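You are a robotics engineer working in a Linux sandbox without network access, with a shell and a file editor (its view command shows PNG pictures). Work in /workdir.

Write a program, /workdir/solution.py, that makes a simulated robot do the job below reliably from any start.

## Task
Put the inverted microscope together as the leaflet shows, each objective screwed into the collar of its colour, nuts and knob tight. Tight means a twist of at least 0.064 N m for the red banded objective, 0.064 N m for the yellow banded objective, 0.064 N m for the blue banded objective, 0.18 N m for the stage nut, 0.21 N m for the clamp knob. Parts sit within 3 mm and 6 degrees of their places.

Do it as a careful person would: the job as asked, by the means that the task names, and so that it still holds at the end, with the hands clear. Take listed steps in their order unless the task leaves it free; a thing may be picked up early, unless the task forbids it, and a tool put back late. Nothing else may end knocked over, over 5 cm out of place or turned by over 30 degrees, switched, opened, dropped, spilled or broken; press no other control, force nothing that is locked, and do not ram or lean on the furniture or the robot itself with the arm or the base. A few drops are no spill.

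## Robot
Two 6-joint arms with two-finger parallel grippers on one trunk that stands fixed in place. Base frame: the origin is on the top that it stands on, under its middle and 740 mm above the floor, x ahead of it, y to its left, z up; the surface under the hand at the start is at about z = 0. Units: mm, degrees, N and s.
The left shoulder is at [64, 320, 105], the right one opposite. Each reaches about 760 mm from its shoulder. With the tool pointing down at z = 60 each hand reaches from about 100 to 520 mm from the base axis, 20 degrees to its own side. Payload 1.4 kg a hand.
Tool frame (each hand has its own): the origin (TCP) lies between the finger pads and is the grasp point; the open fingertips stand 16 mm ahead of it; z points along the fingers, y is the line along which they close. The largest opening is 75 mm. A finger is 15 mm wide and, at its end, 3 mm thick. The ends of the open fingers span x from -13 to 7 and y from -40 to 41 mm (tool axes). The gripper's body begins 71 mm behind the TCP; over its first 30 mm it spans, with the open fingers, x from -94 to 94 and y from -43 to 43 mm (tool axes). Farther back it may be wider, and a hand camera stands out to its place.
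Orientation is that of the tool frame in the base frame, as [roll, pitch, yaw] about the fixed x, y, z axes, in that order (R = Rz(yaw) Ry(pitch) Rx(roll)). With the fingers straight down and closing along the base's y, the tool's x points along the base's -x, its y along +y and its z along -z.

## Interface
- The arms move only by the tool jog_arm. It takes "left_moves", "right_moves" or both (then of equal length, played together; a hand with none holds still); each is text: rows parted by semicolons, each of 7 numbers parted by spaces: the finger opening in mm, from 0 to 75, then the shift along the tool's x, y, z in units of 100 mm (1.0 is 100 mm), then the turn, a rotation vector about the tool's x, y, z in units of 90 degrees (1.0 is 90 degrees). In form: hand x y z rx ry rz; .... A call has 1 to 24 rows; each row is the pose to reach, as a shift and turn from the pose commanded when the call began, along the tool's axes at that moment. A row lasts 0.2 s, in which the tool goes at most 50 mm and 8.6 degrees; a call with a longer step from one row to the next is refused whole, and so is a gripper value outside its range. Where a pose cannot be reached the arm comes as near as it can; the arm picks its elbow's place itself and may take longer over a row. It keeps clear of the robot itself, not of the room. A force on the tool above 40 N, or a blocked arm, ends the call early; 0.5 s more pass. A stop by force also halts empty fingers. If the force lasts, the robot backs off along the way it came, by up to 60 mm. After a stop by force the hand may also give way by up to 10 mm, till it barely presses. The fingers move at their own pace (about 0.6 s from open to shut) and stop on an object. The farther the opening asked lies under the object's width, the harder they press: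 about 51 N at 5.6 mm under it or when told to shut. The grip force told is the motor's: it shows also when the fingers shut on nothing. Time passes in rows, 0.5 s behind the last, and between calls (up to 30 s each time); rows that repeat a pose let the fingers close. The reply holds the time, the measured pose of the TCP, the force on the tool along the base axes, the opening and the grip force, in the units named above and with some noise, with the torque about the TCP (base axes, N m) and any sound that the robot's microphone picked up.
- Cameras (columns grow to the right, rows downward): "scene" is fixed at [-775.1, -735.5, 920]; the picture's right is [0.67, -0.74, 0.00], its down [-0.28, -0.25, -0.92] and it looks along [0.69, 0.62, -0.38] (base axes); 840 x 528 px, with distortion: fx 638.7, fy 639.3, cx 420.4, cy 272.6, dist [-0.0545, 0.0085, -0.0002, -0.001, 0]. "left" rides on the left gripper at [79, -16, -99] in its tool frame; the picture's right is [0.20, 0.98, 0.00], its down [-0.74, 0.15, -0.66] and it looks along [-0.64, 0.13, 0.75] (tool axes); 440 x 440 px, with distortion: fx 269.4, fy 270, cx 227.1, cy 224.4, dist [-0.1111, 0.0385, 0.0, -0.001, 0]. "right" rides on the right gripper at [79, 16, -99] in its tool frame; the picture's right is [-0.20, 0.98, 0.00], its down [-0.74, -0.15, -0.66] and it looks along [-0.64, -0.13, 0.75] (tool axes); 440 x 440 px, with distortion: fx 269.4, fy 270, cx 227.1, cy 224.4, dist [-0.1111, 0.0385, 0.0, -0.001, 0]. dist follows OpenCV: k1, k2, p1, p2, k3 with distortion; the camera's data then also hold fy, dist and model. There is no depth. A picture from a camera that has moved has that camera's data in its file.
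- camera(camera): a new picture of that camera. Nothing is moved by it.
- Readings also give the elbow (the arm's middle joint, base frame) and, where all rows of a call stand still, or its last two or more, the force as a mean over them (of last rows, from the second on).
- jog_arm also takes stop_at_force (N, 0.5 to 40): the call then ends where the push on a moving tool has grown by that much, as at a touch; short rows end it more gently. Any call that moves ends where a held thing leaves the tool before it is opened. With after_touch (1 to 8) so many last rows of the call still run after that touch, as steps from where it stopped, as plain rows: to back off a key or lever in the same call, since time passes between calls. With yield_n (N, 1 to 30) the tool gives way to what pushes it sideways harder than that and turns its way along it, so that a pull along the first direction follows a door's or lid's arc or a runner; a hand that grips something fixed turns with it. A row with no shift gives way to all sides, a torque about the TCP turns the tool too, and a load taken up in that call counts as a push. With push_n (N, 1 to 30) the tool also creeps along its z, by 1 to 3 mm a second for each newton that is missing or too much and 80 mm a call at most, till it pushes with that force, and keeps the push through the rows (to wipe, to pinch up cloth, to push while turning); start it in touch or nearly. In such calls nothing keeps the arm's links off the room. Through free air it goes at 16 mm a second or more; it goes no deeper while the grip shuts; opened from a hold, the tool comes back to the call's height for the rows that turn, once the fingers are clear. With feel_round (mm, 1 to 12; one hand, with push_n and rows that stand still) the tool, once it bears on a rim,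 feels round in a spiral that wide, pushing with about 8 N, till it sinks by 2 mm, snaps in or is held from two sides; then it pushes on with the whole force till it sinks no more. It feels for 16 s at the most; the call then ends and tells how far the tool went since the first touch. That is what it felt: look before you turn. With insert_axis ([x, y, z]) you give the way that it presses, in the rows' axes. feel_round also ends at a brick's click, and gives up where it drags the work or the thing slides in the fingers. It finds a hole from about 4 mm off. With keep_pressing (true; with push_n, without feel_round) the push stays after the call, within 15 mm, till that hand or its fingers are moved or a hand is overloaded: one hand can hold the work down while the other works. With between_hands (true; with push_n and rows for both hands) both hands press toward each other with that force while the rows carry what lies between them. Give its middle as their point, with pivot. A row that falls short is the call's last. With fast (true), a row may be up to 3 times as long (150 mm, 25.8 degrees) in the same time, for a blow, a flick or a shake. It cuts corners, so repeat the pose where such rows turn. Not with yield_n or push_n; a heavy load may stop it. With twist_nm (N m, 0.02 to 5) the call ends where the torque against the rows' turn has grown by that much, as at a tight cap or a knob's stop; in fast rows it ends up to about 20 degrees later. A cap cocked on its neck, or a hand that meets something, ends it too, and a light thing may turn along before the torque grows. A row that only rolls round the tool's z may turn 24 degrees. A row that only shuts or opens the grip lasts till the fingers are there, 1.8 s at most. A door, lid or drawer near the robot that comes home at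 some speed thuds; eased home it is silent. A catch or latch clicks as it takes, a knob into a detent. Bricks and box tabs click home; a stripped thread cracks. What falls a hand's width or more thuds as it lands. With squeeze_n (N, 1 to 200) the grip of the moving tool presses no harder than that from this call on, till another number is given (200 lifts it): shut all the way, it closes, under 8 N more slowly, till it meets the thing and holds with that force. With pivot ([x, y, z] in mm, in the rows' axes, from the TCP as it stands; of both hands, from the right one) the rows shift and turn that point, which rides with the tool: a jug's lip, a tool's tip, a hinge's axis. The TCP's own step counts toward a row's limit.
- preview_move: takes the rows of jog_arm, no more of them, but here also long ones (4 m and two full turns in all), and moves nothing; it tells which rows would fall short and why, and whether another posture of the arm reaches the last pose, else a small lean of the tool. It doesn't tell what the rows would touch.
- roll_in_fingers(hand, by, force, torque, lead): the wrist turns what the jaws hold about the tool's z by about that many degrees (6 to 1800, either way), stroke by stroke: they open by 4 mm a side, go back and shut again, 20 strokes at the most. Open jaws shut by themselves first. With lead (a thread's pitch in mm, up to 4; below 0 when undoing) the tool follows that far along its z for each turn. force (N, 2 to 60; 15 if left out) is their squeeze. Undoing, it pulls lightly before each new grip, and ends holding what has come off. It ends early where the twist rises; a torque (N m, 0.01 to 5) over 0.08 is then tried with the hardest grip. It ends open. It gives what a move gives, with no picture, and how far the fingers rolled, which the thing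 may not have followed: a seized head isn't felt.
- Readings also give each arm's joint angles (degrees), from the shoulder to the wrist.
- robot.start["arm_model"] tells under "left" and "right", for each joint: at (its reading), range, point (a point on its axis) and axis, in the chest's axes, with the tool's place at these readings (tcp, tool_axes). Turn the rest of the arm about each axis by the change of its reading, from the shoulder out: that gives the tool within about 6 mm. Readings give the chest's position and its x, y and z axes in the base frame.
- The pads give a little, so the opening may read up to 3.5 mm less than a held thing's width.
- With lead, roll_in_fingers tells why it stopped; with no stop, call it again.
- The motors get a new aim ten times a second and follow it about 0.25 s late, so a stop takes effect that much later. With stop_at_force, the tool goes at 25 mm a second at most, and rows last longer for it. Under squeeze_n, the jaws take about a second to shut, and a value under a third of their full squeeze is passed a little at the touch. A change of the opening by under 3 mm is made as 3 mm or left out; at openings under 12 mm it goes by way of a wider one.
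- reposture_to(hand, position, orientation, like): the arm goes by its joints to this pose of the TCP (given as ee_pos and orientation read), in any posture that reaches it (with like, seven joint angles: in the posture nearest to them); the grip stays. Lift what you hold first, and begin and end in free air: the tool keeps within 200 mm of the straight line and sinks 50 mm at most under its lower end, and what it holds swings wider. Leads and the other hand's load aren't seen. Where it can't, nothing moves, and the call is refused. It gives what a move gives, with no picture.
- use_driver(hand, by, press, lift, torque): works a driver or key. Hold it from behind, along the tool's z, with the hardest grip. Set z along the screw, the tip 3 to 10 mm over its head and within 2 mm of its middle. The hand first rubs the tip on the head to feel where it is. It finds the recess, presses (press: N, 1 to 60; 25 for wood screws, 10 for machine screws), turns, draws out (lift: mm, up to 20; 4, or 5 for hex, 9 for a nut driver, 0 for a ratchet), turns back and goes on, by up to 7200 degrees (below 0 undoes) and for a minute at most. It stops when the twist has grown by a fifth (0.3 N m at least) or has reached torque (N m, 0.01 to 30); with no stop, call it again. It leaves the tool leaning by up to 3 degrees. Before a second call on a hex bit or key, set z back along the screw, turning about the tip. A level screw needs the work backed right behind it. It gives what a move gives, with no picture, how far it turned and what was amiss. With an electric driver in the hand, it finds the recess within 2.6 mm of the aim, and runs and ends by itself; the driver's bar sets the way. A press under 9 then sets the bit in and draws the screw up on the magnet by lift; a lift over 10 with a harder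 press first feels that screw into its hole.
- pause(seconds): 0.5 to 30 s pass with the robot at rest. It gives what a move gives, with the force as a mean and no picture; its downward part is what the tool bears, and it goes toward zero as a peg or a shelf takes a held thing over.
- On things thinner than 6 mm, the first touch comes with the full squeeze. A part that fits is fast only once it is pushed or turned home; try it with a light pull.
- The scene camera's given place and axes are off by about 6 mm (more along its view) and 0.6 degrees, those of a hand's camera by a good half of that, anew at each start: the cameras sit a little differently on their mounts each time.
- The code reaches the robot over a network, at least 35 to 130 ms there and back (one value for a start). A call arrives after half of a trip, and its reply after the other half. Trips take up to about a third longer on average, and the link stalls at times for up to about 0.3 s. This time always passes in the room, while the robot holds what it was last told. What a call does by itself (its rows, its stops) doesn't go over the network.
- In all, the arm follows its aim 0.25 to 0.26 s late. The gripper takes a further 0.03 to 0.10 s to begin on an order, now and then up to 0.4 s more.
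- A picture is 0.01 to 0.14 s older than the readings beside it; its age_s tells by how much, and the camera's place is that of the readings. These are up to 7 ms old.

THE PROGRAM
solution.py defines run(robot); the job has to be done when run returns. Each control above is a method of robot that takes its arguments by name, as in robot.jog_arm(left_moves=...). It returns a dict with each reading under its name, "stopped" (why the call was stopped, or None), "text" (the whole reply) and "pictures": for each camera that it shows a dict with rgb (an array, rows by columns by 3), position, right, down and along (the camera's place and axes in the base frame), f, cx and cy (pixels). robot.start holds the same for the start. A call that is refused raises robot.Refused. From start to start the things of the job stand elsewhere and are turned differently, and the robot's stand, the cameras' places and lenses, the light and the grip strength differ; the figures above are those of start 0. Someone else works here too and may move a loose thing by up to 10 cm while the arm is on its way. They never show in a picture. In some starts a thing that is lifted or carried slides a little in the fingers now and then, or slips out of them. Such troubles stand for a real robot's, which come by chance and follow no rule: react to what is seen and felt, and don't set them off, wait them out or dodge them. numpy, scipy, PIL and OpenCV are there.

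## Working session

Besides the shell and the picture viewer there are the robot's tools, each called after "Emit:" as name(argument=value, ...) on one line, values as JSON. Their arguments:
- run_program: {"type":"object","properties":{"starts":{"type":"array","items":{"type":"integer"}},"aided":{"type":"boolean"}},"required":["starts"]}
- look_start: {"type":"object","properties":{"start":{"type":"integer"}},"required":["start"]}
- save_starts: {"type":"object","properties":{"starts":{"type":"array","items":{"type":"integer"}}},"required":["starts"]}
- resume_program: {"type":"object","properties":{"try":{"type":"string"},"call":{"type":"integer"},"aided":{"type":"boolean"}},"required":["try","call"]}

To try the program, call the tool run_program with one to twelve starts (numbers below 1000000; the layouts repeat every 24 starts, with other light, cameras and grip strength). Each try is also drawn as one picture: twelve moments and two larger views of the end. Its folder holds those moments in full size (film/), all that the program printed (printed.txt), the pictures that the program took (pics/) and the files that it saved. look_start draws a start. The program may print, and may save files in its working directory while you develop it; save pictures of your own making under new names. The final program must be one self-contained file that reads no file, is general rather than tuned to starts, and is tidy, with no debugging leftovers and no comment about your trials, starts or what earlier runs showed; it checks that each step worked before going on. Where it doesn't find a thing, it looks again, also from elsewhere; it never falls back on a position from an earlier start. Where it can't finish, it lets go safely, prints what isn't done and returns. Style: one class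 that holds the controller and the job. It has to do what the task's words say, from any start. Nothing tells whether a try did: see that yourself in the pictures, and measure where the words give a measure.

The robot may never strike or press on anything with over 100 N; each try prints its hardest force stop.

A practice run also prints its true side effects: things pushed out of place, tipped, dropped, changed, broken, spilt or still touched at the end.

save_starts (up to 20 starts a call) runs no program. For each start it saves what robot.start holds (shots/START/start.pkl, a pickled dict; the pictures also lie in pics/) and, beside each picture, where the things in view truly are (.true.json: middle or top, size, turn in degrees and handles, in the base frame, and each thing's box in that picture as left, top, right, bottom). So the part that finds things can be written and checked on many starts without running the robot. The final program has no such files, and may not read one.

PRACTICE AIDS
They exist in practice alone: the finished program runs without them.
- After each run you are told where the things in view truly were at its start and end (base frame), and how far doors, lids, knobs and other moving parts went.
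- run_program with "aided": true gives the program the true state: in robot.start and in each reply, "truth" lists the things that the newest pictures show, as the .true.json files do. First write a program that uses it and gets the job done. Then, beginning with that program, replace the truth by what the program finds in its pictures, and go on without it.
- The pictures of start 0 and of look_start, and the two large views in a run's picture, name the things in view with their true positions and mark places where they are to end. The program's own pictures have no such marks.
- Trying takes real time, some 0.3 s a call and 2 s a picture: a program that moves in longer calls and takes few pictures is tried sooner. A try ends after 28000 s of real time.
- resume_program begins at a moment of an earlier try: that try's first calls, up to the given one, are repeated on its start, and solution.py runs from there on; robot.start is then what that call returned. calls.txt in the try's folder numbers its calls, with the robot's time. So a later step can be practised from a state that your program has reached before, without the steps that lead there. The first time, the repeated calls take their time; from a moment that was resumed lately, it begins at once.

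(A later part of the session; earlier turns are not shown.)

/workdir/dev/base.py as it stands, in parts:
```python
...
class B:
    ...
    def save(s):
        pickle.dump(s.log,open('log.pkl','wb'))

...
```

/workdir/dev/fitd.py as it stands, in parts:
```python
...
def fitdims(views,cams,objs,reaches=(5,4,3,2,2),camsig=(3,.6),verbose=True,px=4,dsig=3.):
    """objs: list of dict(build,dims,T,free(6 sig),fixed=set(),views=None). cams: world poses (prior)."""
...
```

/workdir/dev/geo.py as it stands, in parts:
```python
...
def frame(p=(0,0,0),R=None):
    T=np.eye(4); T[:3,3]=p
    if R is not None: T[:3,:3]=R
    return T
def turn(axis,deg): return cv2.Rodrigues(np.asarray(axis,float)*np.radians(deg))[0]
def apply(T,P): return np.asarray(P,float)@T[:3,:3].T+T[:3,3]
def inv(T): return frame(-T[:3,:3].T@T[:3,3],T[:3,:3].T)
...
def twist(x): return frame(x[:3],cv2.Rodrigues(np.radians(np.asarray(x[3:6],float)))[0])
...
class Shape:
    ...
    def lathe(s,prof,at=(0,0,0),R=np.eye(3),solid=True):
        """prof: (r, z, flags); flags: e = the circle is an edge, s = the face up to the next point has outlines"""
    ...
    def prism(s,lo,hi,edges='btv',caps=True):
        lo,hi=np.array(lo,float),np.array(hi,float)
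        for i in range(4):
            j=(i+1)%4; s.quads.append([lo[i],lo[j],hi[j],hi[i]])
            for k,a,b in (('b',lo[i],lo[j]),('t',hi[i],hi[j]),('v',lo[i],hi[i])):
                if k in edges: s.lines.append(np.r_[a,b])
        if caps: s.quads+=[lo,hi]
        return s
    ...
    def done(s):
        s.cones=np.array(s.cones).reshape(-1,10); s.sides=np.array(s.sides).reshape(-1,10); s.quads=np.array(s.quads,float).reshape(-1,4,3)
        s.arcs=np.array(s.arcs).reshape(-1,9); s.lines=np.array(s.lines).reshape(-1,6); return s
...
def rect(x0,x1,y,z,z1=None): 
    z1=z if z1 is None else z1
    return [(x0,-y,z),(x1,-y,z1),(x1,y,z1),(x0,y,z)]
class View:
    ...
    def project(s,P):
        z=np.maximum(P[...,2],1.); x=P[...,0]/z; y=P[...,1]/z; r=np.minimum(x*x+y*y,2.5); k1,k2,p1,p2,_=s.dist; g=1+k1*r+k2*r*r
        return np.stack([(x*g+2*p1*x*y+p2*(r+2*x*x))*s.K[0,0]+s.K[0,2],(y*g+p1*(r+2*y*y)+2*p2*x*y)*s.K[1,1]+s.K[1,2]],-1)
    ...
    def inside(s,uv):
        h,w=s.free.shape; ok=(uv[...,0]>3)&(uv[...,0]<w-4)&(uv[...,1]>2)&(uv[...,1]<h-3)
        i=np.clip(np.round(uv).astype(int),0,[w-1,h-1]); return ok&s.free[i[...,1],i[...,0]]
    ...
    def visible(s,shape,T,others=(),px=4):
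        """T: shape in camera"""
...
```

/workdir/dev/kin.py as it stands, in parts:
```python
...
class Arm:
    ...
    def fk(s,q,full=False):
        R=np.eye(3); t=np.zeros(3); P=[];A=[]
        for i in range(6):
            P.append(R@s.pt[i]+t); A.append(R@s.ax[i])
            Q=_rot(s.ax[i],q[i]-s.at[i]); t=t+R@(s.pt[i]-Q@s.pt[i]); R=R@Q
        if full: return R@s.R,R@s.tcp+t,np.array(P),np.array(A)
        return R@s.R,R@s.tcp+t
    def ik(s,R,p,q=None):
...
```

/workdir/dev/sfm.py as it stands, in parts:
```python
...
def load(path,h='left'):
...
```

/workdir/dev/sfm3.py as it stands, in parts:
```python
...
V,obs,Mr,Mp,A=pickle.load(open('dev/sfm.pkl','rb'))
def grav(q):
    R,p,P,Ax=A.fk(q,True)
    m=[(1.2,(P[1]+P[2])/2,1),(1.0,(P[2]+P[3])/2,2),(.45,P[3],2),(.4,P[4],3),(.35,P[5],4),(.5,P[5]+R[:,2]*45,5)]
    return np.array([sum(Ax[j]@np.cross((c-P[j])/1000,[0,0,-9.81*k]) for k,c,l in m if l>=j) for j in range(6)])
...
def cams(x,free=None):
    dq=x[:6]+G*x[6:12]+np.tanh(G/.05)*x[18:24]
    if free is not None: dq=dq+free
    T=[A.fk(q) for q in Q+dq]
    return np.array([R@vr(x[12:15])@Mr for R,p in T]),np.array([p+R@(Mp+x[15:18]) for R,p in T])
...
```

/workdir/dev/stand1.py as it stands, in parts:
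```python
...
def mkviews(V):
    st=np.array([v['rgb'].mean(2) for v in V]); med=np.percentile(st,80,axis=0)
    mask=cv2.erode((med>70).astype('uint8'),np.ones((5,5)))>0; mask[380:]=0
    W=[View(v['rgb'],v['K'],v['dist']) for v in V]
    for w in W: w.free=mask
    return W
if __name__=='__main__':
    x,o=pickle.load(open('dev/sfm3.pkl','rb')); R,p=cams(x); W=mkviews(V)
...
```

Emit:
run_program(starts=[0], aided=true)

```text
start 0: the program ran to its end; ended at 107 s after 116 calls; force stops 0; side effects: none; picture: runs/005_start0/film.png
truly, at the start (base frame, mm): microscope stand middle [330.0, 290.0, 66.0], turned -82.0 degrees; nosepiece middle [195.0, 531.0, 13.0], turned -90.0 degrees; stage plate middle [195.0, 22.0, 5.0], turned -100.0 degrees; dish ring middle [379.0, 525.0, 9.0], turned -89.0 degrees; culture dish middle [370.0, -114.0, 7.0], turned -116.0 degrees; lamp pillar middle [320.0, -25.0, 91.0], turned -54.0 degrees; lamp arm middle [468.0, -80.0, 11.0], turned -101.0 degrees; condenser middle [492.0, 531.0, 24.0], turned -72.0 degrees; light filter middle [197.0, -142.0, 7.0], turned -65.0 degrees; lamp housing middle [477.0, 617.0, 25.0], turned -86.0 degrees; eyepiece middle [267.0, 634.0, 27.0], turned -112.0 degrees; eyecup middle [380.0, 619.0, 10.0], turned -108.0 degrees; eyepiece middle [536.0, 681.0, 27.0], turned -124.0 degrees; eyecup middle [424.0, 692.0, 10.0], turned -65.0 degrees; red banded objective middle [107.0, 511.0, 17.0], turned -103.0 degrees; yellow banded objective middle [216.0, 670.0, 20.0], turned -78.0 degrees
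truly, at the end (base frame, mm): microscope stand middle [330.0, 290.0, 66.0], turned -82.0 degrees; nosepiece middle [195.0, 531.0, 13.0], turned -90.0 degrees; stage plate middle [195.0, 22.0, 5.0], turned -100.0 degrees; culture dish middle [370.0, -114.0, 7.0], turned -116.0 degrees; lamp pillar middle [320.0, -25.0, 91.0], turned -54.0 degrees; lamp arm middle [468.0, -80.0, 11.0], turned -101.0 degrees; condenser middle [492.0, 531.0, 24.0], turned -72.0 degrees; light filter middle [197.0, -142.0, 7.0], turned -65.0 degrees; lamp housing middle [477.0, 617.0, 25.0], turned -86.0 degrees; eyepiece middle [267.0, 634.0, 27.0], turned -112.0 degrees; eyepiece middle [536.0, 681.0, 27.0], turned -124.0 degrees; red banded objective middle [107.0, 511.0, 17.0], turned -103.0 degrees; yellow banded objective middle [216.0, 670.0, 20.0], turned -78.0 degrees; stage nut middle [357.0, 46.0, 7.0], turned -80.0 degrees; stage nut middle [445.0, 33.0, 7.0], turned -74.0 degrees; leaflet middle [588.0, 271.0, 133.0], turned -91.0 degrees
 99.7, 70.6, 89.8, 5.5]
left t 93.4 cmd [330. 270. 100.] err [-0.1 -0.7  0.2] rot [-0.2  0.1  0. ] F [-0.6, 0.2, 0.2] gap 74.9 q [5.5, 9.7, 0.0, 99.7, 70.6, 89.8, 5.5]
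left t 94.2 cmd [330.  270.  100.5] err [ 0.2 -0.7  0.2] rot [-0.2  0.   0. ] F [-2.1, -0.2, -0.5] gap 74.9 q [5.5, 9.7, 0.0, 99.6, 70.7, 89.8, 5.5]
left t 95.0 cmd [330. 270. 101.] err [ 0.3 -0.7 -0.3] rot [-0.2  0.   0. ] F [-1.1, 0.3, -1.3] gap 74.9 q [5.5, 9.7, 0.0, 99.6, 70.7, 89.8, 5.5]
left t 95.9 cmd [330.  270.  101.5] err [ 0.5 -0.8 -0.1] rot [-0.2  0.   0. ] F [-1.3, 1.3, -1.6] gap 74.9 q [5.5, 9.7, 0.0, 99.4, 70.8, 89.8, 5.5]
left t 96.7 cmd [330. 270. 102.] err [ 0.  -0.9 -0.2] rot [-0.2  0.   0. ] F [2.2, -0.5, -0.2] gap 74.9 q [5.5, 9.6, 0.0, 99.4, 70.9, 89.8, 5.5]
left t 97.6 cmd [330. 270. 103.] err [ 0.4 -0.9 -0.8] rot [-0.2  0.   0. ] F [-0.9, 0.4, -1.1] gap 74.9 q [5.5, 9.7, 0.0, 99.2, 71.0, 89.8, 5.5]
left t 98.4 cmd [330. 270. 104.] err [ 0.6 -1.1 -0.5] rot [-0.2 -0.1 -0.1] F [-2.0, 0.1, -2.4] gap 74.9 q [5.6, 9.7, 0.0, 99.0, 71.3, 89.8, 5.5]
left t 99.3 cmd [330. 270. 106.] err [ 0.6 -0.9 -1.4] rot [-0.2  0.   0. ] F [-1.6, -0.1, -1.8] gap 74.9 q [5.5, 9.7, 0.0, 98.7, 71.5, 89.8, 5.5]
left t 100.1 cmd [330. 270. 105.] err [ 0.7 -0.8 -0.4] rot [-0.2 -0.1 -0. ] F [-1.7, -0.6, -1.3] gap 74.9 q [5.5, 9.7, 0.0, 98.7, 71.5, 89.8, 5.5]
left t 101.0 cmd [330. 270. 104.] err [-0.1 -0.4 -0.2] rot [-0.2  0.1  0.1] F [0.8, -1.1, 1.0] gap 74.9 q [5.4, 9.7, 0.0, 98.9, 71.5, 89.8, 5.5]
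left t 101.8 cmd [330. 270. 103.] err [-0.5 -0.5  0.2] rot [-0.1  0.2  0. ] F [0.8, -0.5, 0.6] gap 74.9 q [5.5, 9.7, 0.0, 99.1, 71.4, 89.8, 5.5]
left t 102.7 cmd [330. 270. 102.] err [-1.2 -0.5  0.3] rot [-0.1  0.3  0. ] F [1.4, -0.3, 1.5] gap 74.9 q [5.5, 9.7, 0.0, 99.3, 71.3, 89.8, 5.5]
left t 103.5 cmd [330. 270. 101.] err [-0.9 -0.6  0.5] rot [-0.1  0.2  0. ] F [2.6, 0.7, 1.1] gap 74.9 q [5.5, 9.7, 0.0, 99.5, 71.1, 89.8, 5.5]
left t 104.4 cmd [330. 270. 100.] err [-0.2 -0.8  0.7] rot [-0.2  0.1  0. ] F [-0.4, 0.5, 1.2] gap 74.9 q [5.5, 9.7, 0.0, 99.6, 70.8, 89.8, 5.5]
left t 105.2 cmd [330. 270.  99.] err [-0.8 -0.8  0.4] rot [-0.1  0.2  0. ] F [0.7, 0.0, 0.8] gap 74.9 q [5.5, 9.7, 0.0, 100.0, 70.5, 89.8, 5.5]
left t 106.1 cmd [330. 270.  98.] err [-0.5 -0.4  0.1] rot [-0.2  0.1  0.1] F [0.7, 0.3, 1.4] gap 74.9 q [5.4, 9.7, 0.0, 100.2, 70.2, 89.8, 5.5]
left t 107.0 cmd [330. 270. 100.] err [-0.6 -0.6 -1.5] rot [-0.2  0.1  0. ] F [-0.8, -0.4, -1.6] gap 74.9 q [5.5, 9.7, 0.0, 100.1, 70.3, 89.8, 5.5]
```

```bash
cd /workdir; grep -E "skip|TEXT|STOP" runs/005_start0/printed.txt; sed -n 28,36p runs/005_start0/printed.txt | cut -c1-130; cat > dev/mont.py <<'E'
import sys,glob
from PIL import Image, ImageDraw
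import numpy as np
def mont(files,out,cols=4,scale=1,gain=1.3,box=(0,0,440,380)):
    ims=[Image.open(f).convert('RGB') for f in files]; ims=[i.crop(box).rotate(180) if i.width==440 else i for i in ims]
    w,h=ims[0].size; w=int(w*scale);h=int(h*scale)
    M=Image.new('RGB',(w*cols,h*((len(ims)+cols-1)//cols)))
    for i,(im,f) in enumerate(zip(ims,files)):
        im=Image.fromarray((np.clip(np.asarray(im)/255*gain,0,1)**.8*255).astype('uint8')).resize((w,h),Image.LANCZOS); ImageDraw.Draw(im).text((3,3),f.split('/')[-1],fill=(255,255,0)); M.paste(im,(w*(i%cols),h*(i//cols)))
    M.save(out)
def pics(run,h='left'): return sorted(glob.glob(f'/workdir/runs/{run}*/pics/*{h}.png'),key=lambda f:(f.split('/pics/')[0],int(f.split('/')[-1].split('_')[0])))
E
cd dev; python3 -c "
from mont import *
F=pics('005'); print(len(F)); mont(F[2:22],'../v/a.png',4,.9,box=(0,0,440,330))"
```

```text
left t 47.1 cmd [250. 100. 200.] err [-0.5 -0.9 -0.8] rot [ 0.1 -0.2  0.4] F [0.7, -1.0, -1.8] gap 74.9 q [46.0, -5.5, 0.0, 92.5, 
left t 49.3 cmd [300. 260. 150.] err [ 0.5 -1.4  0.6] rot [-0.2 -0.3 -0.5] F [-1.0, 0.2, 0.1] gap 74.9 q [8.3, 3.3, 0.0, 95.4, 81.
left t 50.4 cmd [330. 270. 100.] err [-0.2 -1.   2.9] rot [-0.1 -0.1 -0.1] F [0.1, 0.6, 2.1] gap 74.9 q [5.6, 9.5, 0.0, 99.3, 71.1
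left t 52.0 cmd [330. 270. 100.] err [-0.1 -1.1  1.7] rot [-0.1  0.  -0.1] F [-0.8, -1.0, 0.5] gap 74.9 q [5.6, 9.6, 0.0, 99.4, 70
left t 54.0 cmd [330. 270. 100.] err [-0.1 -0.8  1.5] rot [-0.2  0.   0. ] F [-0.7, -0.4, 0.0] gap 60.2 q [5.5, 9.7, 0.0, 99.4, 70
left t 56.0 cmd [330. 270. 100.] err [-0.2 -0.3  1.6] rot [-0.2  0.1  0.1] F [-0.3, -0.5, 0.0] gap 45.1 q [5.5, 9.7, 0.0, 99.4, 70
left t 58.0 cmd [330. 270. 100.] err [-0.2 -0.   1.5] rot [-0.2  0.1  0.1] F [-2.0, 0.7, -0.3] gap 30.1 q [5.4, 9.7, 0.0, 99.4, 70
left t 60.0 cmd [330. 270. 100.] err [ 0.8 -0.3  1.3] rot [-0.2  0.1  0.2] F [0.4, 0.2, -0.4] gap 15.0 q [5.3, 9.9, 0.0, 99.2, 71.
left t 62.0 cmd [330. 270. 100.] err [ 0.4 -0.4  0.8] rot [-0.1  0.2  0.2] F [0.9, -0.5, 0.9] gap 0.0 q [5.4, 9.9, 0.0, 99.4, 70.9
31
```

View /workdir/v/a.png

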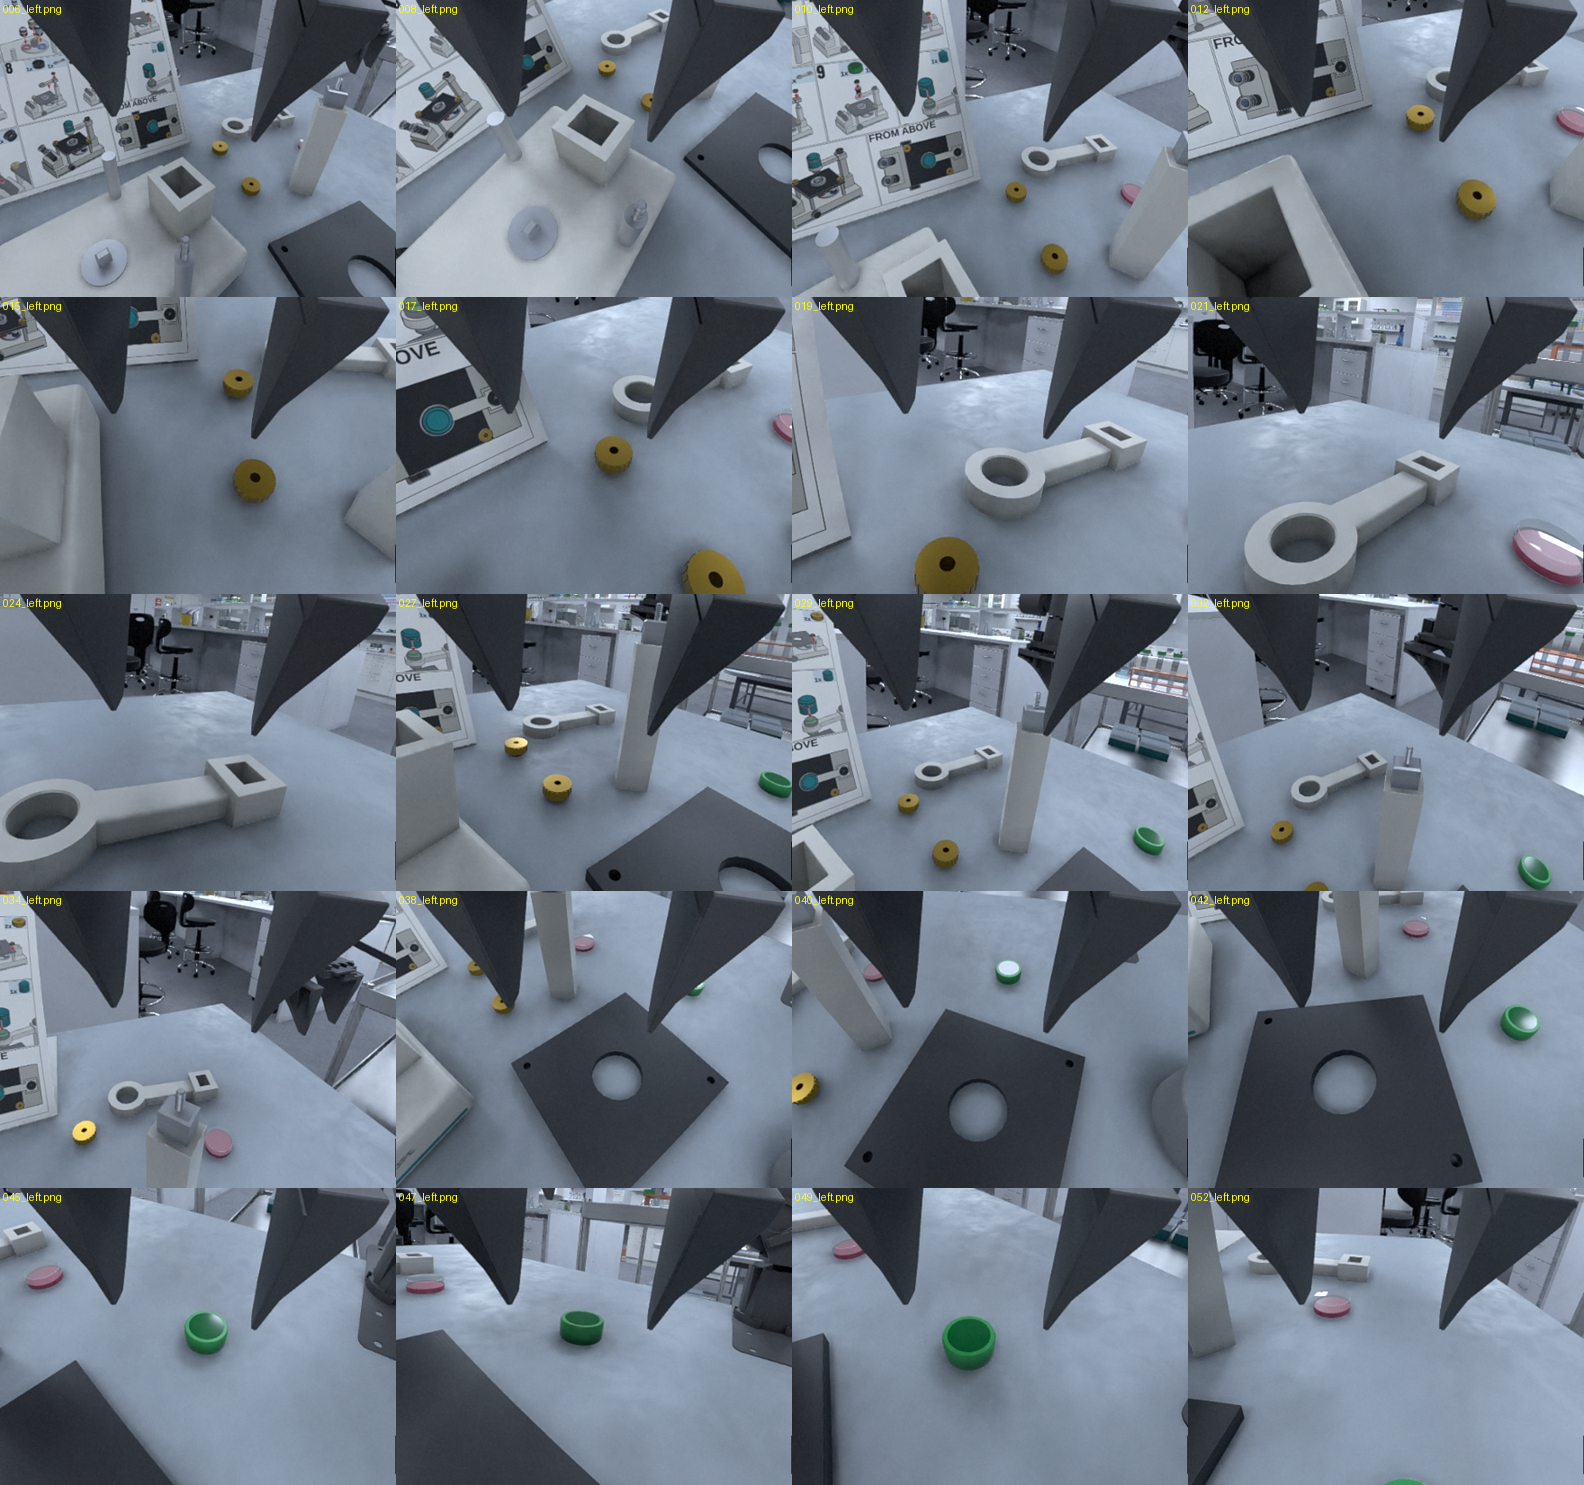

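```bash
cd /workdir; cat >> dev/stand2.py <<'E'
pickle.dump(x,open('dev/cal0.pkl','wb'))
E
python3 dev/stand2.py >/dev/null; cat > dev/data0.py <<'E'
from sfm3 import *
from fitd import *
from stand1 import mkviews, stand
xc=pickle.load(open('dev/cal0.pkl','rb'))
def addrun(path):
    l,U=load(path)
    for v in U:
        R=v['Rc']@Mr.T; u,_,w=np.linalg.svd(R); R=u@w; v['q']=A.ik(R,v['pc']-R@Mp,v['q'])[0]
    return U
def campose(q,x=xc):
    g=grav(q); R,p=A.fk(q+x[:6]+g*x[6:12]+np.tanh(g/.05)*x[18:24])
    return frame(p,R)@twist(np.r_[x[15:18],x[12:15]])@frame(Mp,Mr)
V5=addrun('runs/005_start0/log.pkl')
VV=V[:37]+V5[1:23]; W=mkviews(VV); CC=[campose(v['q']) for v in VV]
TR=dict(nose=(195,531,-90),plate=(195,22,-100),ring=(379,525,0),dish=(370,-114,0),pillar=(320,-25,-54),arm=(468,-80,-101),cond=(492,531,0),filt=(197,-142,0),lamp=(477,617,0),
 eye=(267,634,0),cup=(380,619,0),eye2=(536,681,0),cup2=(424,692,0),red=(107,511,0),yellow=(216,670,0),blue=(284,570,0),nut=(357,46,0),nut2=(445,33,0),knob=(318,690,0))
def crops(name,z,r,n=4,size=260,items=None,cams=CC,pos=None):
    P=np.array([*(TR[name][:2] if pos is None else pos),z]); L=[]
    for i,(w,c) in enumerate(zip(W,cams)):
        pc=apply(inv(c),P); uv=w.project(pc); rp=r*270/np.linalg.norm(pc)*1.15
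        if pc[2]>20 and w.inside(uv+rp*.6*np.array([[1,0],[-1,0],[0,1],[0,-1]])).all(): L.append((np.linalg.norm(pc),i,uv,rp))
    L.sort(key=lambda a:a[0]); out=[]
    for d,i,uv,rp in L[:n]:
        s=size/(2*rp); M=np.array([[-s,0,size/2+uv[0]*s],[0,-s,size/2+uv[1]*s]])
        im=cv2.warpAffine((np.clip(W[i].rgb/255*1.35,0,1)**.7*255).astype('uint8'),M,(size,size),flags=cv2.INTER_CUBIC)
        if items:
            it=[(sh,inv(cams[i])@T) for sh,T in items]
            for j,(sh,T) in enumerate(it):
                for u in W[i].visible(sh,T,it[:j]+it[j+1:],px=2.5)[3]@M[:,:2].T+M[:,2]: cv2.circle(im,(int(u[0]*16),int(u[1]*16)),14,(255,0,255),-1,cv2.LINE_AA,4)
        cv2.putText(im,f'{name} {i}',(2,12),0,.4,(255,255,0)); out.append(im)
    return out+[np.zeros((size,size,3),'uint8')]*(n-len(out))
if __name__=='__main__':
    ims=[]
    for nm,z,r in [('red',16,22),('blue',22,28),('eye',27,33),('cup',10,25),('cond',24,33),('lamp',25,38),('ring',9,36),('knob',7,24),('nut',7,18),('filt',7,22),('dish',7,24),('pillar',160,32)]: ims+=crops(nm,z,r,3)
    save('v/a.png',ims,6)
E
python3 dev/data0.py
```

```text
(no output)
```

View /workdir/v/a.png

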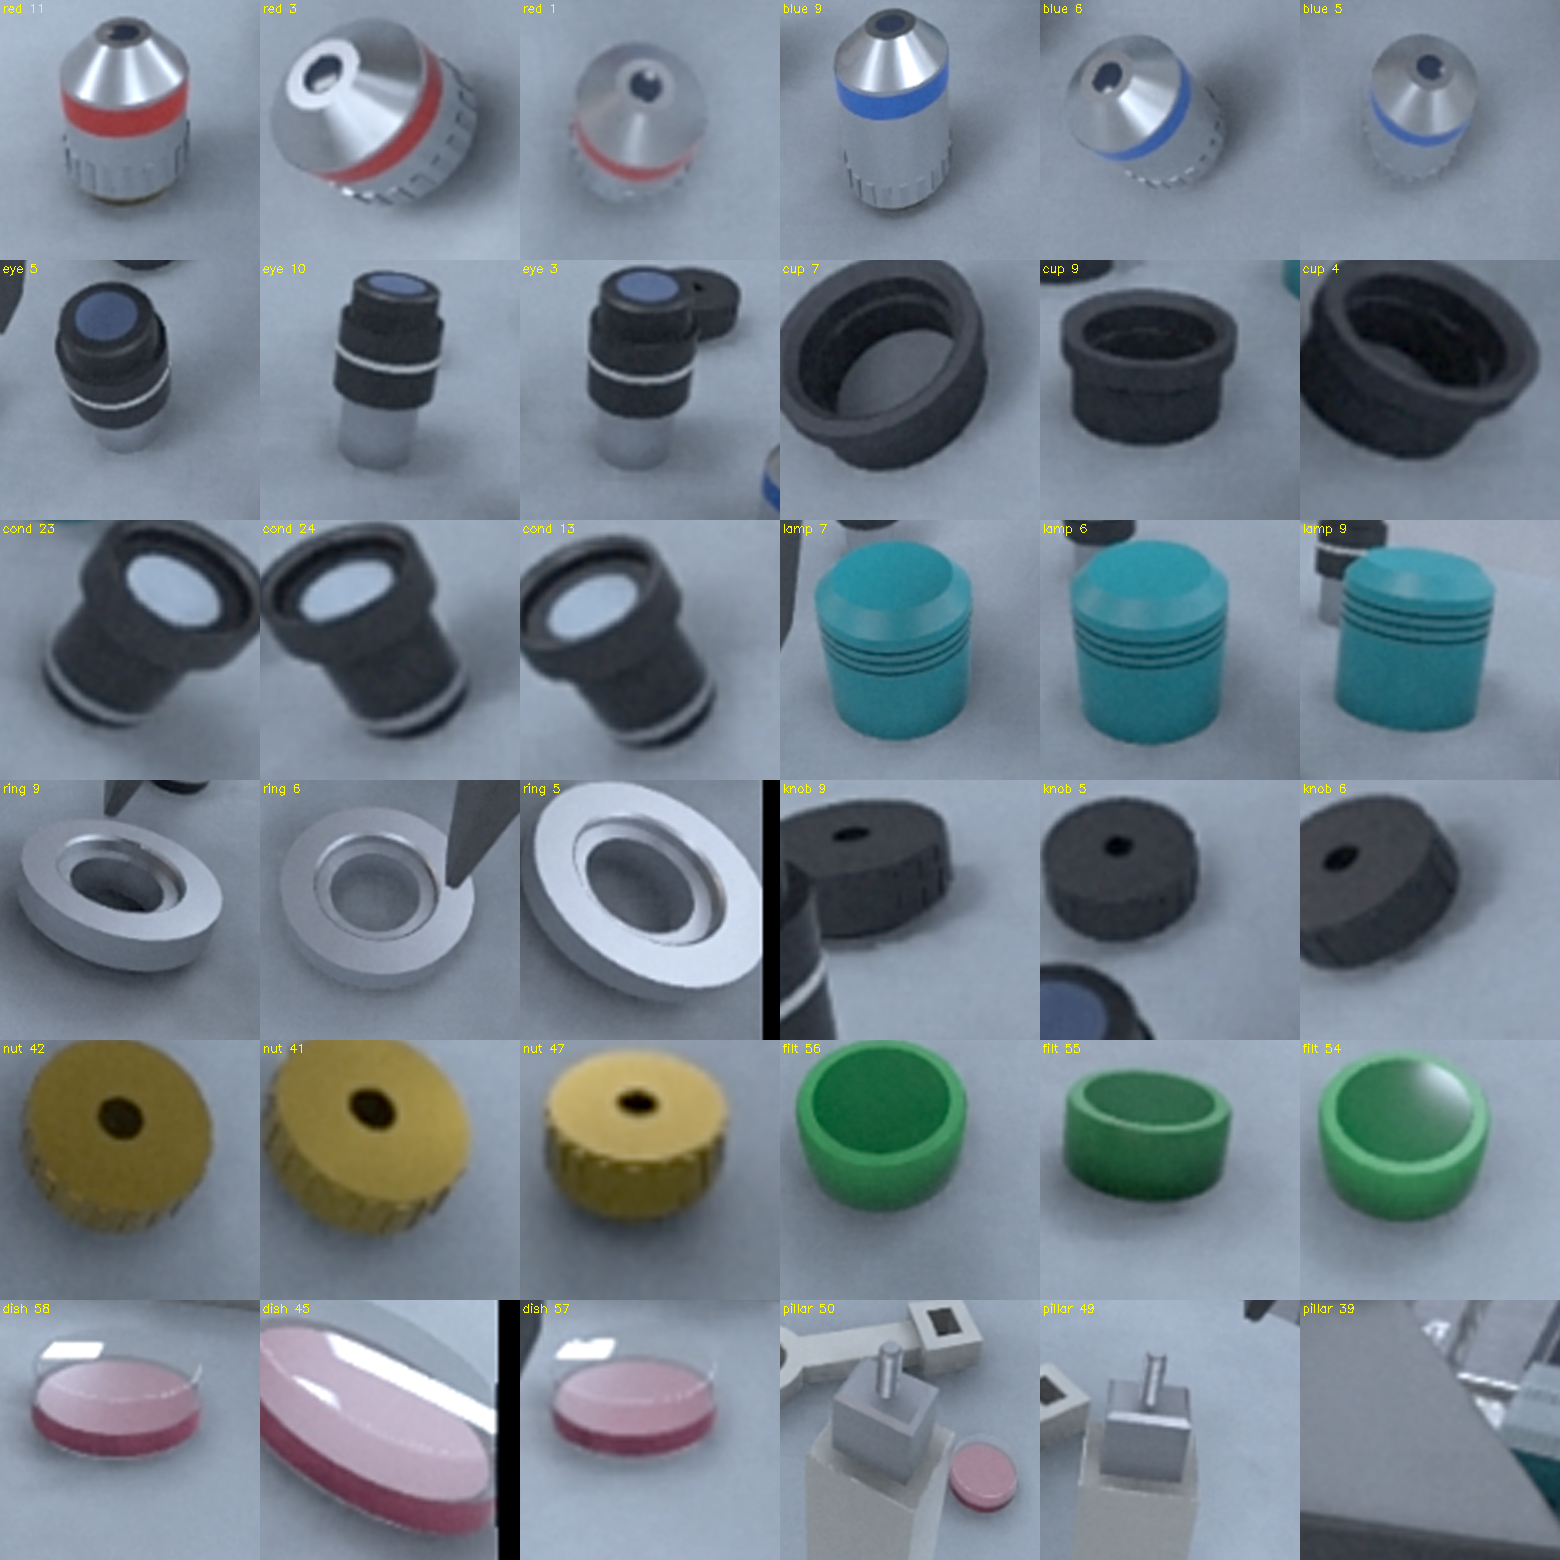

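```bash
cd /workdir; cat > dev/parts0.py <<'E'
from data0 import *
G_=lambda d:type('d',(),d)
def objective(H):
    def f(d):
        g=G_(d); return Shape().lathe([(g.tr,0,'e'),(g.tr,g.th,''),(g.r,g.th,'es'),(g.r,H-g.b0,'es'),(g.r,H-g.b1,'e'),(g.r,H-g.c,'s'),(g.t,H,'e'),(g.l,H,'e'),(0,H,'')]).done()
    return f
def eye(d):
    g=G_(d); return Shape().lathe([(g.r0,0,'es'),(g.r0,g.z0,''),(g.r1,g.z0,'es'),(g.r1,g.w0,'e'),(g.r1,g.w1,'es'),(g.r1,g.z1,'e'),(g.r2,g.z1,'s'),(g.r2,g.H,'e'),(g.l,g.H,'e'),(0,g.H,'')]).done()
def cup(d):
    g=G_(d); return Shape().lathe([(g.i0,0,'e'),(g.r0,0,'es'),(g.r0,g.z0,''),(g.r1,g.z1,'es'),(g.r1,g.H,'e'),(g.i1,g.H,'e'),(g.i0,12,''),(g.i0,0,'')]).done()
def cond(d):
    g=G_(d); return Shape().lathe([(g.rb,0,'es'),(g.r0,g.zb,''),(g.r0,g.w0,'e'),(g.r0,g.w1,'es'),(g.r0,g.z0,''),(g.r1,g.z0,'es'),(g.r1,g.H,'e'),(g.i,g.H,'e'),(g.i,g.f,''),(g.l,g.f,'e'),(0,g.f,'')]).done()
def lamp(d):
    g=G_(d); return Shape().lathe([(g.r,0,'es'),(g.r,g.z,'es'),(g.t,g.H,'e'),(0,g.H,'')]).done()
def ring(d):
    g=G_(d); return Shape().lathe([(g.h,0,'e'),(g.r0,0,'es'),(g.r0,g.z0,''),(g.r1,g.z0,'es'),(g.r1,g.H,'e'),(g.i,g.H,'e'),(g.i-.8,g.f,''),(g.h,g.f,'e'),(g.h,0,'')]).done()
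def nut(d):
    g=G_(d); return Shape().lathe([(g.r,0,'es'),(g.r,g.H,'e'),(g.h,g.H,'e'),(0,g.H,'')]).done()
def dish(d):
    g=G_(d); return Shape().lathe([(g.r,g.z,'es'),(g.r,g.H,'e'),(0,g.H,'')]).done()
def pillar(d):
    g=G_(d); return Shape().prism(rect(-g.x,g.x,g.y,0),rect(-g.x,g.x,g.y,g.z)).prism(rect(-g.a,g.a,g.b,g.z),rect(-g.a,g.a,g.b,g.t)).lathe([(3,g.t,'s'),(3,g.H,'e'),(0,g.H,'')]).done()
def arm(d):
    g=G_(d); s=Shape().lathe([(g.h,0,'e'),(g.r,0,'es'),(g.r,g.H,'e'),(g.h,g.H,'e'),(g.h,0,'')])
    s.prism(rect(23,g.c-g.x,g.w,g.z0),rect(23,g.c-g.x,g.w,g.z1),'bt')
    o,i=rect(g.c-g.x,g.c+g.x,g.y,g.H2),rect(g.c-g.a,g.c+g.a,g.b,g.H2)
    return s.prism(rect(g.c-g.x,g.c+g.x,g.y,0),o,'btv',False).prism(o,i,'t',False).prism(rect(g.c-g.a,g.c+g.a,g.b,0),i,'',False).done()
def plate(d):
    g=G_(d); s=Shape().prism(rect(-g.x,g.x,g.y,0),rect(-g.x,g.x,g.y,g.H),'btv',False).lathe([(g.h,0,'e'),(g.h,g.H,'e'),(74,g.H,'')])
    for a in (1,-1):
        s.quads+= [[(a*30,-g.y,g.H),(a*g.x,-g.y,g.H),(a*g.x,g.y,g.H),(a*30,g.y,g.H)],[(-30,a*30,g.H),(30,a*30,g.H),(30,a*g.y,g.H),(-30,a*g.y,g.H)]]
        s.lathe([(g.s,g.H,'e')],(a*g.px,-a*g.py,0))
    return s.done()
def nose(d):
    g=G_(d); s=Shape().lathe([(g.r,0,'e'),(g.r,g.z,'e'),(g.k,g.z,'es'),(g.k,g.H,'e'),(0,g.H,'')])
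    for a in (60,180,300): s.lathe([(g.o,g.z,'es'),(g.o,g.c,'e'),(g.i,g.c,'e'),(g.i,g.z,'e')],turn(Z,a)@[g.d,0,0])
    return s.done()
OB=dict(tr=8.,th=5.,r=11.,b0=14.,b1=9.,c=8.,t=5.,l=2.7)
E_=dict(r0=11.6,z0=22.,r1=15.,w0=32.,w1=34.,z1=45.,r2=12.5,H=54.,l=8.5); CU=dict(i0=13.,r0=16.5,z0=12.,r1=19.,z1=15.,H=20.,i1=15.); NU=dict(r=13.,H=14.,h=3.)
M=dict(red=(objective(33),OB),yellow=(objective(39),OB),blue=(objective(45),OB),eye=(eye,E_),eye2=(eye,E_),cup=(cup,CU),cup2=(cup,CU),
 cond=(cond,dict(rb=12.,zb=5.,r0=15.,w0=7.,w1=10.,z0=37.,r1=20.,H=48.,i=16.3,f=44.,l=11.)),lamp=(lamp,dict(r=25.,z=44.,t=19.,H=50.)),
 ring=(ring,dict(h=14.,r0=22.,z0=7.,r1=29.,H=17.,i=18.5,f=13.)),nut=(nut,NU),nut2=(nut,NU),knob=(nut,dict(r=16.,H=14.,h=3.)),filt=(nut,dict(r=16.,H=14.,h=13.3)),dish=(dish,dict(r=16.5,z=1.,H=6.)),
 pillar=(pillar,dict(x=13.,y=16.,z=148.,a=9.,b=11.,t=167.,H=181.)),arm=(arm,dict(h=15.5,r=26.,H=20.,H2=22.,c=112.5,x=17.5,y=19.,w=11.,z0=2.,z1=19.,a=9.5,b=11.5)),
 plate=(plate,dict(x=80.,y=75.,H=10.,h=22.5,s=3.5,px=67.5,py=62.)),nose=(nose,dict(r=43.,z=5.,k=9.5,H=25.,o=13.5,i=8.7,c=12.,d=28.)))
TR['knob']=(314,702,0)
objs=[]
for k,(f,d) in M.items():
    x,y,a=TR[k]; T=frame((x,y,0),turn(Z,a))
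    if k=='arm': T=T@frame((-52,0,0))
    objs.append(dict(name=k,build=f,dims=d,T=T,free=[1e-3,1e-3,1e-3,1e-3,1e-3,1 if k in('arm','plate','nose','pillar') else 1e-3],fixed={'H'} if k not in ('dish','knob','arm') else {'H2'}))
    objs[-1]['free'][:2]=[5,5] if k=='knob' else [.4,.4]
I,C,H,D,S=pickle.load(open('dev/stand2.pkl','rb')); D={k:(v*.993 if k!='ta' else 25.) for k,v in D.items()}; D.update(px=67.5,py=62.,top=50.,sh=132.)
objs.append(dict(name='stand',build=stand,dims=D,T=S@twist(xc[24:30]),free=[1,1,1e-3,1e-3,1e-3,.5],fixed={'py','h0','h1','hy','hz0','hz1','sh','top'})); objs[-1]['T'][2,3]=0
def show(objs,C,sel,out='v/a.png',n=3):
    ims=[]; O={o['name']:o for o in objs}
    for nm,z,r in sel: ims+=crops(nm,z,r,n,items=[(O[nm]['build'](O[nm]['dims']),O[nm]['T'])],cams=C,pos=O[nm]['T'][:2,3] if nm!='arm' else None)
    save(out,ims,6)
SEL=[('red',16,22),('nose',10,50),('eye',27,33),('cup',10,25),('cond',24,33),('lamp',25,38),('ring',9,36),('knob',7,24),('filt',7,22),('dish',7,24),('pillar',160,32),('arm',10,70)]
if __name__=='__main__':
    allf=[o.get('fixed') for o in objs]
    for o in objs: o['fixed']=set(o['dims'])
    C,_=fitdims(W,CC,objs,reaches=(6,5,4),camsig=(1.5,.4),verbose=False)
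    for o,f in zip(objs,allf): o['fixed']=f
    C,H=fitdims(W,C,objs,reaches=(3,3,2.5,2,2,1.5),camsig=(1.,.3),px=3,dsig=1.5)
    pickle.dump((C,H,[(o['name'],o['dims'],o['T']) for o in objs]),open('dev/parts0.pkl','wb'))
    show(objs,C,SEL)
E
time python3 dev/parts0.py
```

```text
median resid [0.21 0.25 0.27 0.69 0.7  0.77 0.68 0.7  0.7  0.76 0.71 0.46 0.22 0.25 0.17 0.17 0.23 0.12 0.16 0.14 0.2  0.13 0.14 0.17 0.11 0.11 0.11 0.14 0.11 0.12 0.13 0.13 0.12
 0.11 0.14 0.13 0.12 0.12 0.13 0.11 0.16 0.19 0.25 0.77 0.84 0.83 0.67 0.28 0.21 0.18 0.25 0.38 0.4  0.34 0.19 0.22 0.38 0.45 0.46]
red [106.84 510.89  -0.     0.    -0.    -0.  ] tr=8.53 th=5.57 r=11.14 b0=14.05 b1=8.13 c=8.30(0.4) t=4.91 l=2.69
yellow [216.4 668.7  -0.    0.   -0.    0. ] 
blue [284.85 570.44   0.     0.     0.     0.  ] 
eye [267.3 634.4  -0.    0.   -0.    0. ] r0=11.10 z0=22.67 r1=14.93 w0=30.71 w1=35.28 z1=43.43 r2=12.34 H=54.00 l=7.75
eye2 [536.11 681.96  -0.     0.    -0.     0.  ] 
cup [380.17 620.22   0.     0.     0.     0.  ] i0=13.56 r0=16.11 z0=12.00(1.5) r1=19.00 z1=14.21 H=20.00 i1=15.07
cup2 [423.83 692.73   0.     0.    -0.    -0.  ] 
cond [492.8  531.84  -0.    -0.    -0.     0.  ] rb=11.57 zb=3.65(0.8) r0=14.55 w0=7.11 w1=10.78 z0=35.99 r1=19.60 H=48.00 i=15.60 f=42.39 l=10.70
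lamp [477.01 618.5    0.     0.    -0.     0.  ] r=24.59 z=43.50 t=18.83 H=50.00
ring [379.64 525.44   0.    -0.     0.     0.  ] h=13.96 r0=22.83 z0=7.39 r1=28.95 H=17.00 i=17.83 f=12.46
nut [358.84  45.6    0.    -0.     0.     0.  ] r=13.01 H=14.00 h=2.30
nut2 [445.    32.63   0.     0.     0.     0.  ] 
knob [315.83 700.99   0.    -0.     0.    -0.  ] r=15.94 H=13.75 h=2.88
filt [ 196.1  -141.91   -0.      0.     -0.      0.  ] r=16.14 H=14.00 h=12.77
dish [ 370.89 -113.92    0.     -0.      0.      0.  ] r=16.66 z=0.85 H=5.61
pillar [320.72 -24.71  -0.     0.    -0.   -53.31] x=12.83 y=14.68 z=146.84 a=8.33 b=10.89 t=165.86 H=181.00
arm [ 478.48  -27.48   -0.     -0.      0.   -101.38] h=15.03 r=25.74 H=17.66 H2=22.00 c=113.22 x=17.95 y=17.42 w=11.38 z0=1.62 z1=17.60 a=8.44 b=11.83
plate [ 197.28   21.2     0.     -0.     -0.   -100.06] x=79.62 y=75.59 H=10.00 h=22.71 s=3.52 px=67.37 py=62.78
nose [195.06 530.71  -0.     0.    -0.   -90.37] r=42.88 z=6.00 k=10.57 H=25.00 o=14.07 i=9.24 c=12.60 d=28.09
stand [333.08 281.37   0.    -0.     0.   -82.12] px=67.51 py=62.00 pr=6.93 ph=110.08 sr=2.93 sh=132.00 top=50.00 bx0=-154.98 bx1=140.69 by=74.95 br=6.09 dx=28.03 dr=19.83 dh=52.20 kx=6.04 ky=4.04 kh=62.50 s0=90.81 s1=134.32 sy=25.82 st=99.87 i0=99.38 i1=125.67 iy=16.16 tx=-138.88 ty=31.99 tz=121.52 ta=24.72 tr=14.84 ti=11.68 tl=31.71 nx=-67.55 nz=28.02 nr=18.91 ny=87.18 h0=-149.94 h1=-97.31 hy=59.58 hz0=77.45 hz1=107.24 lz=9.45 lw=1.45
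real	0m34.286s
user	0m50.297s
sys	0m0.478s
```

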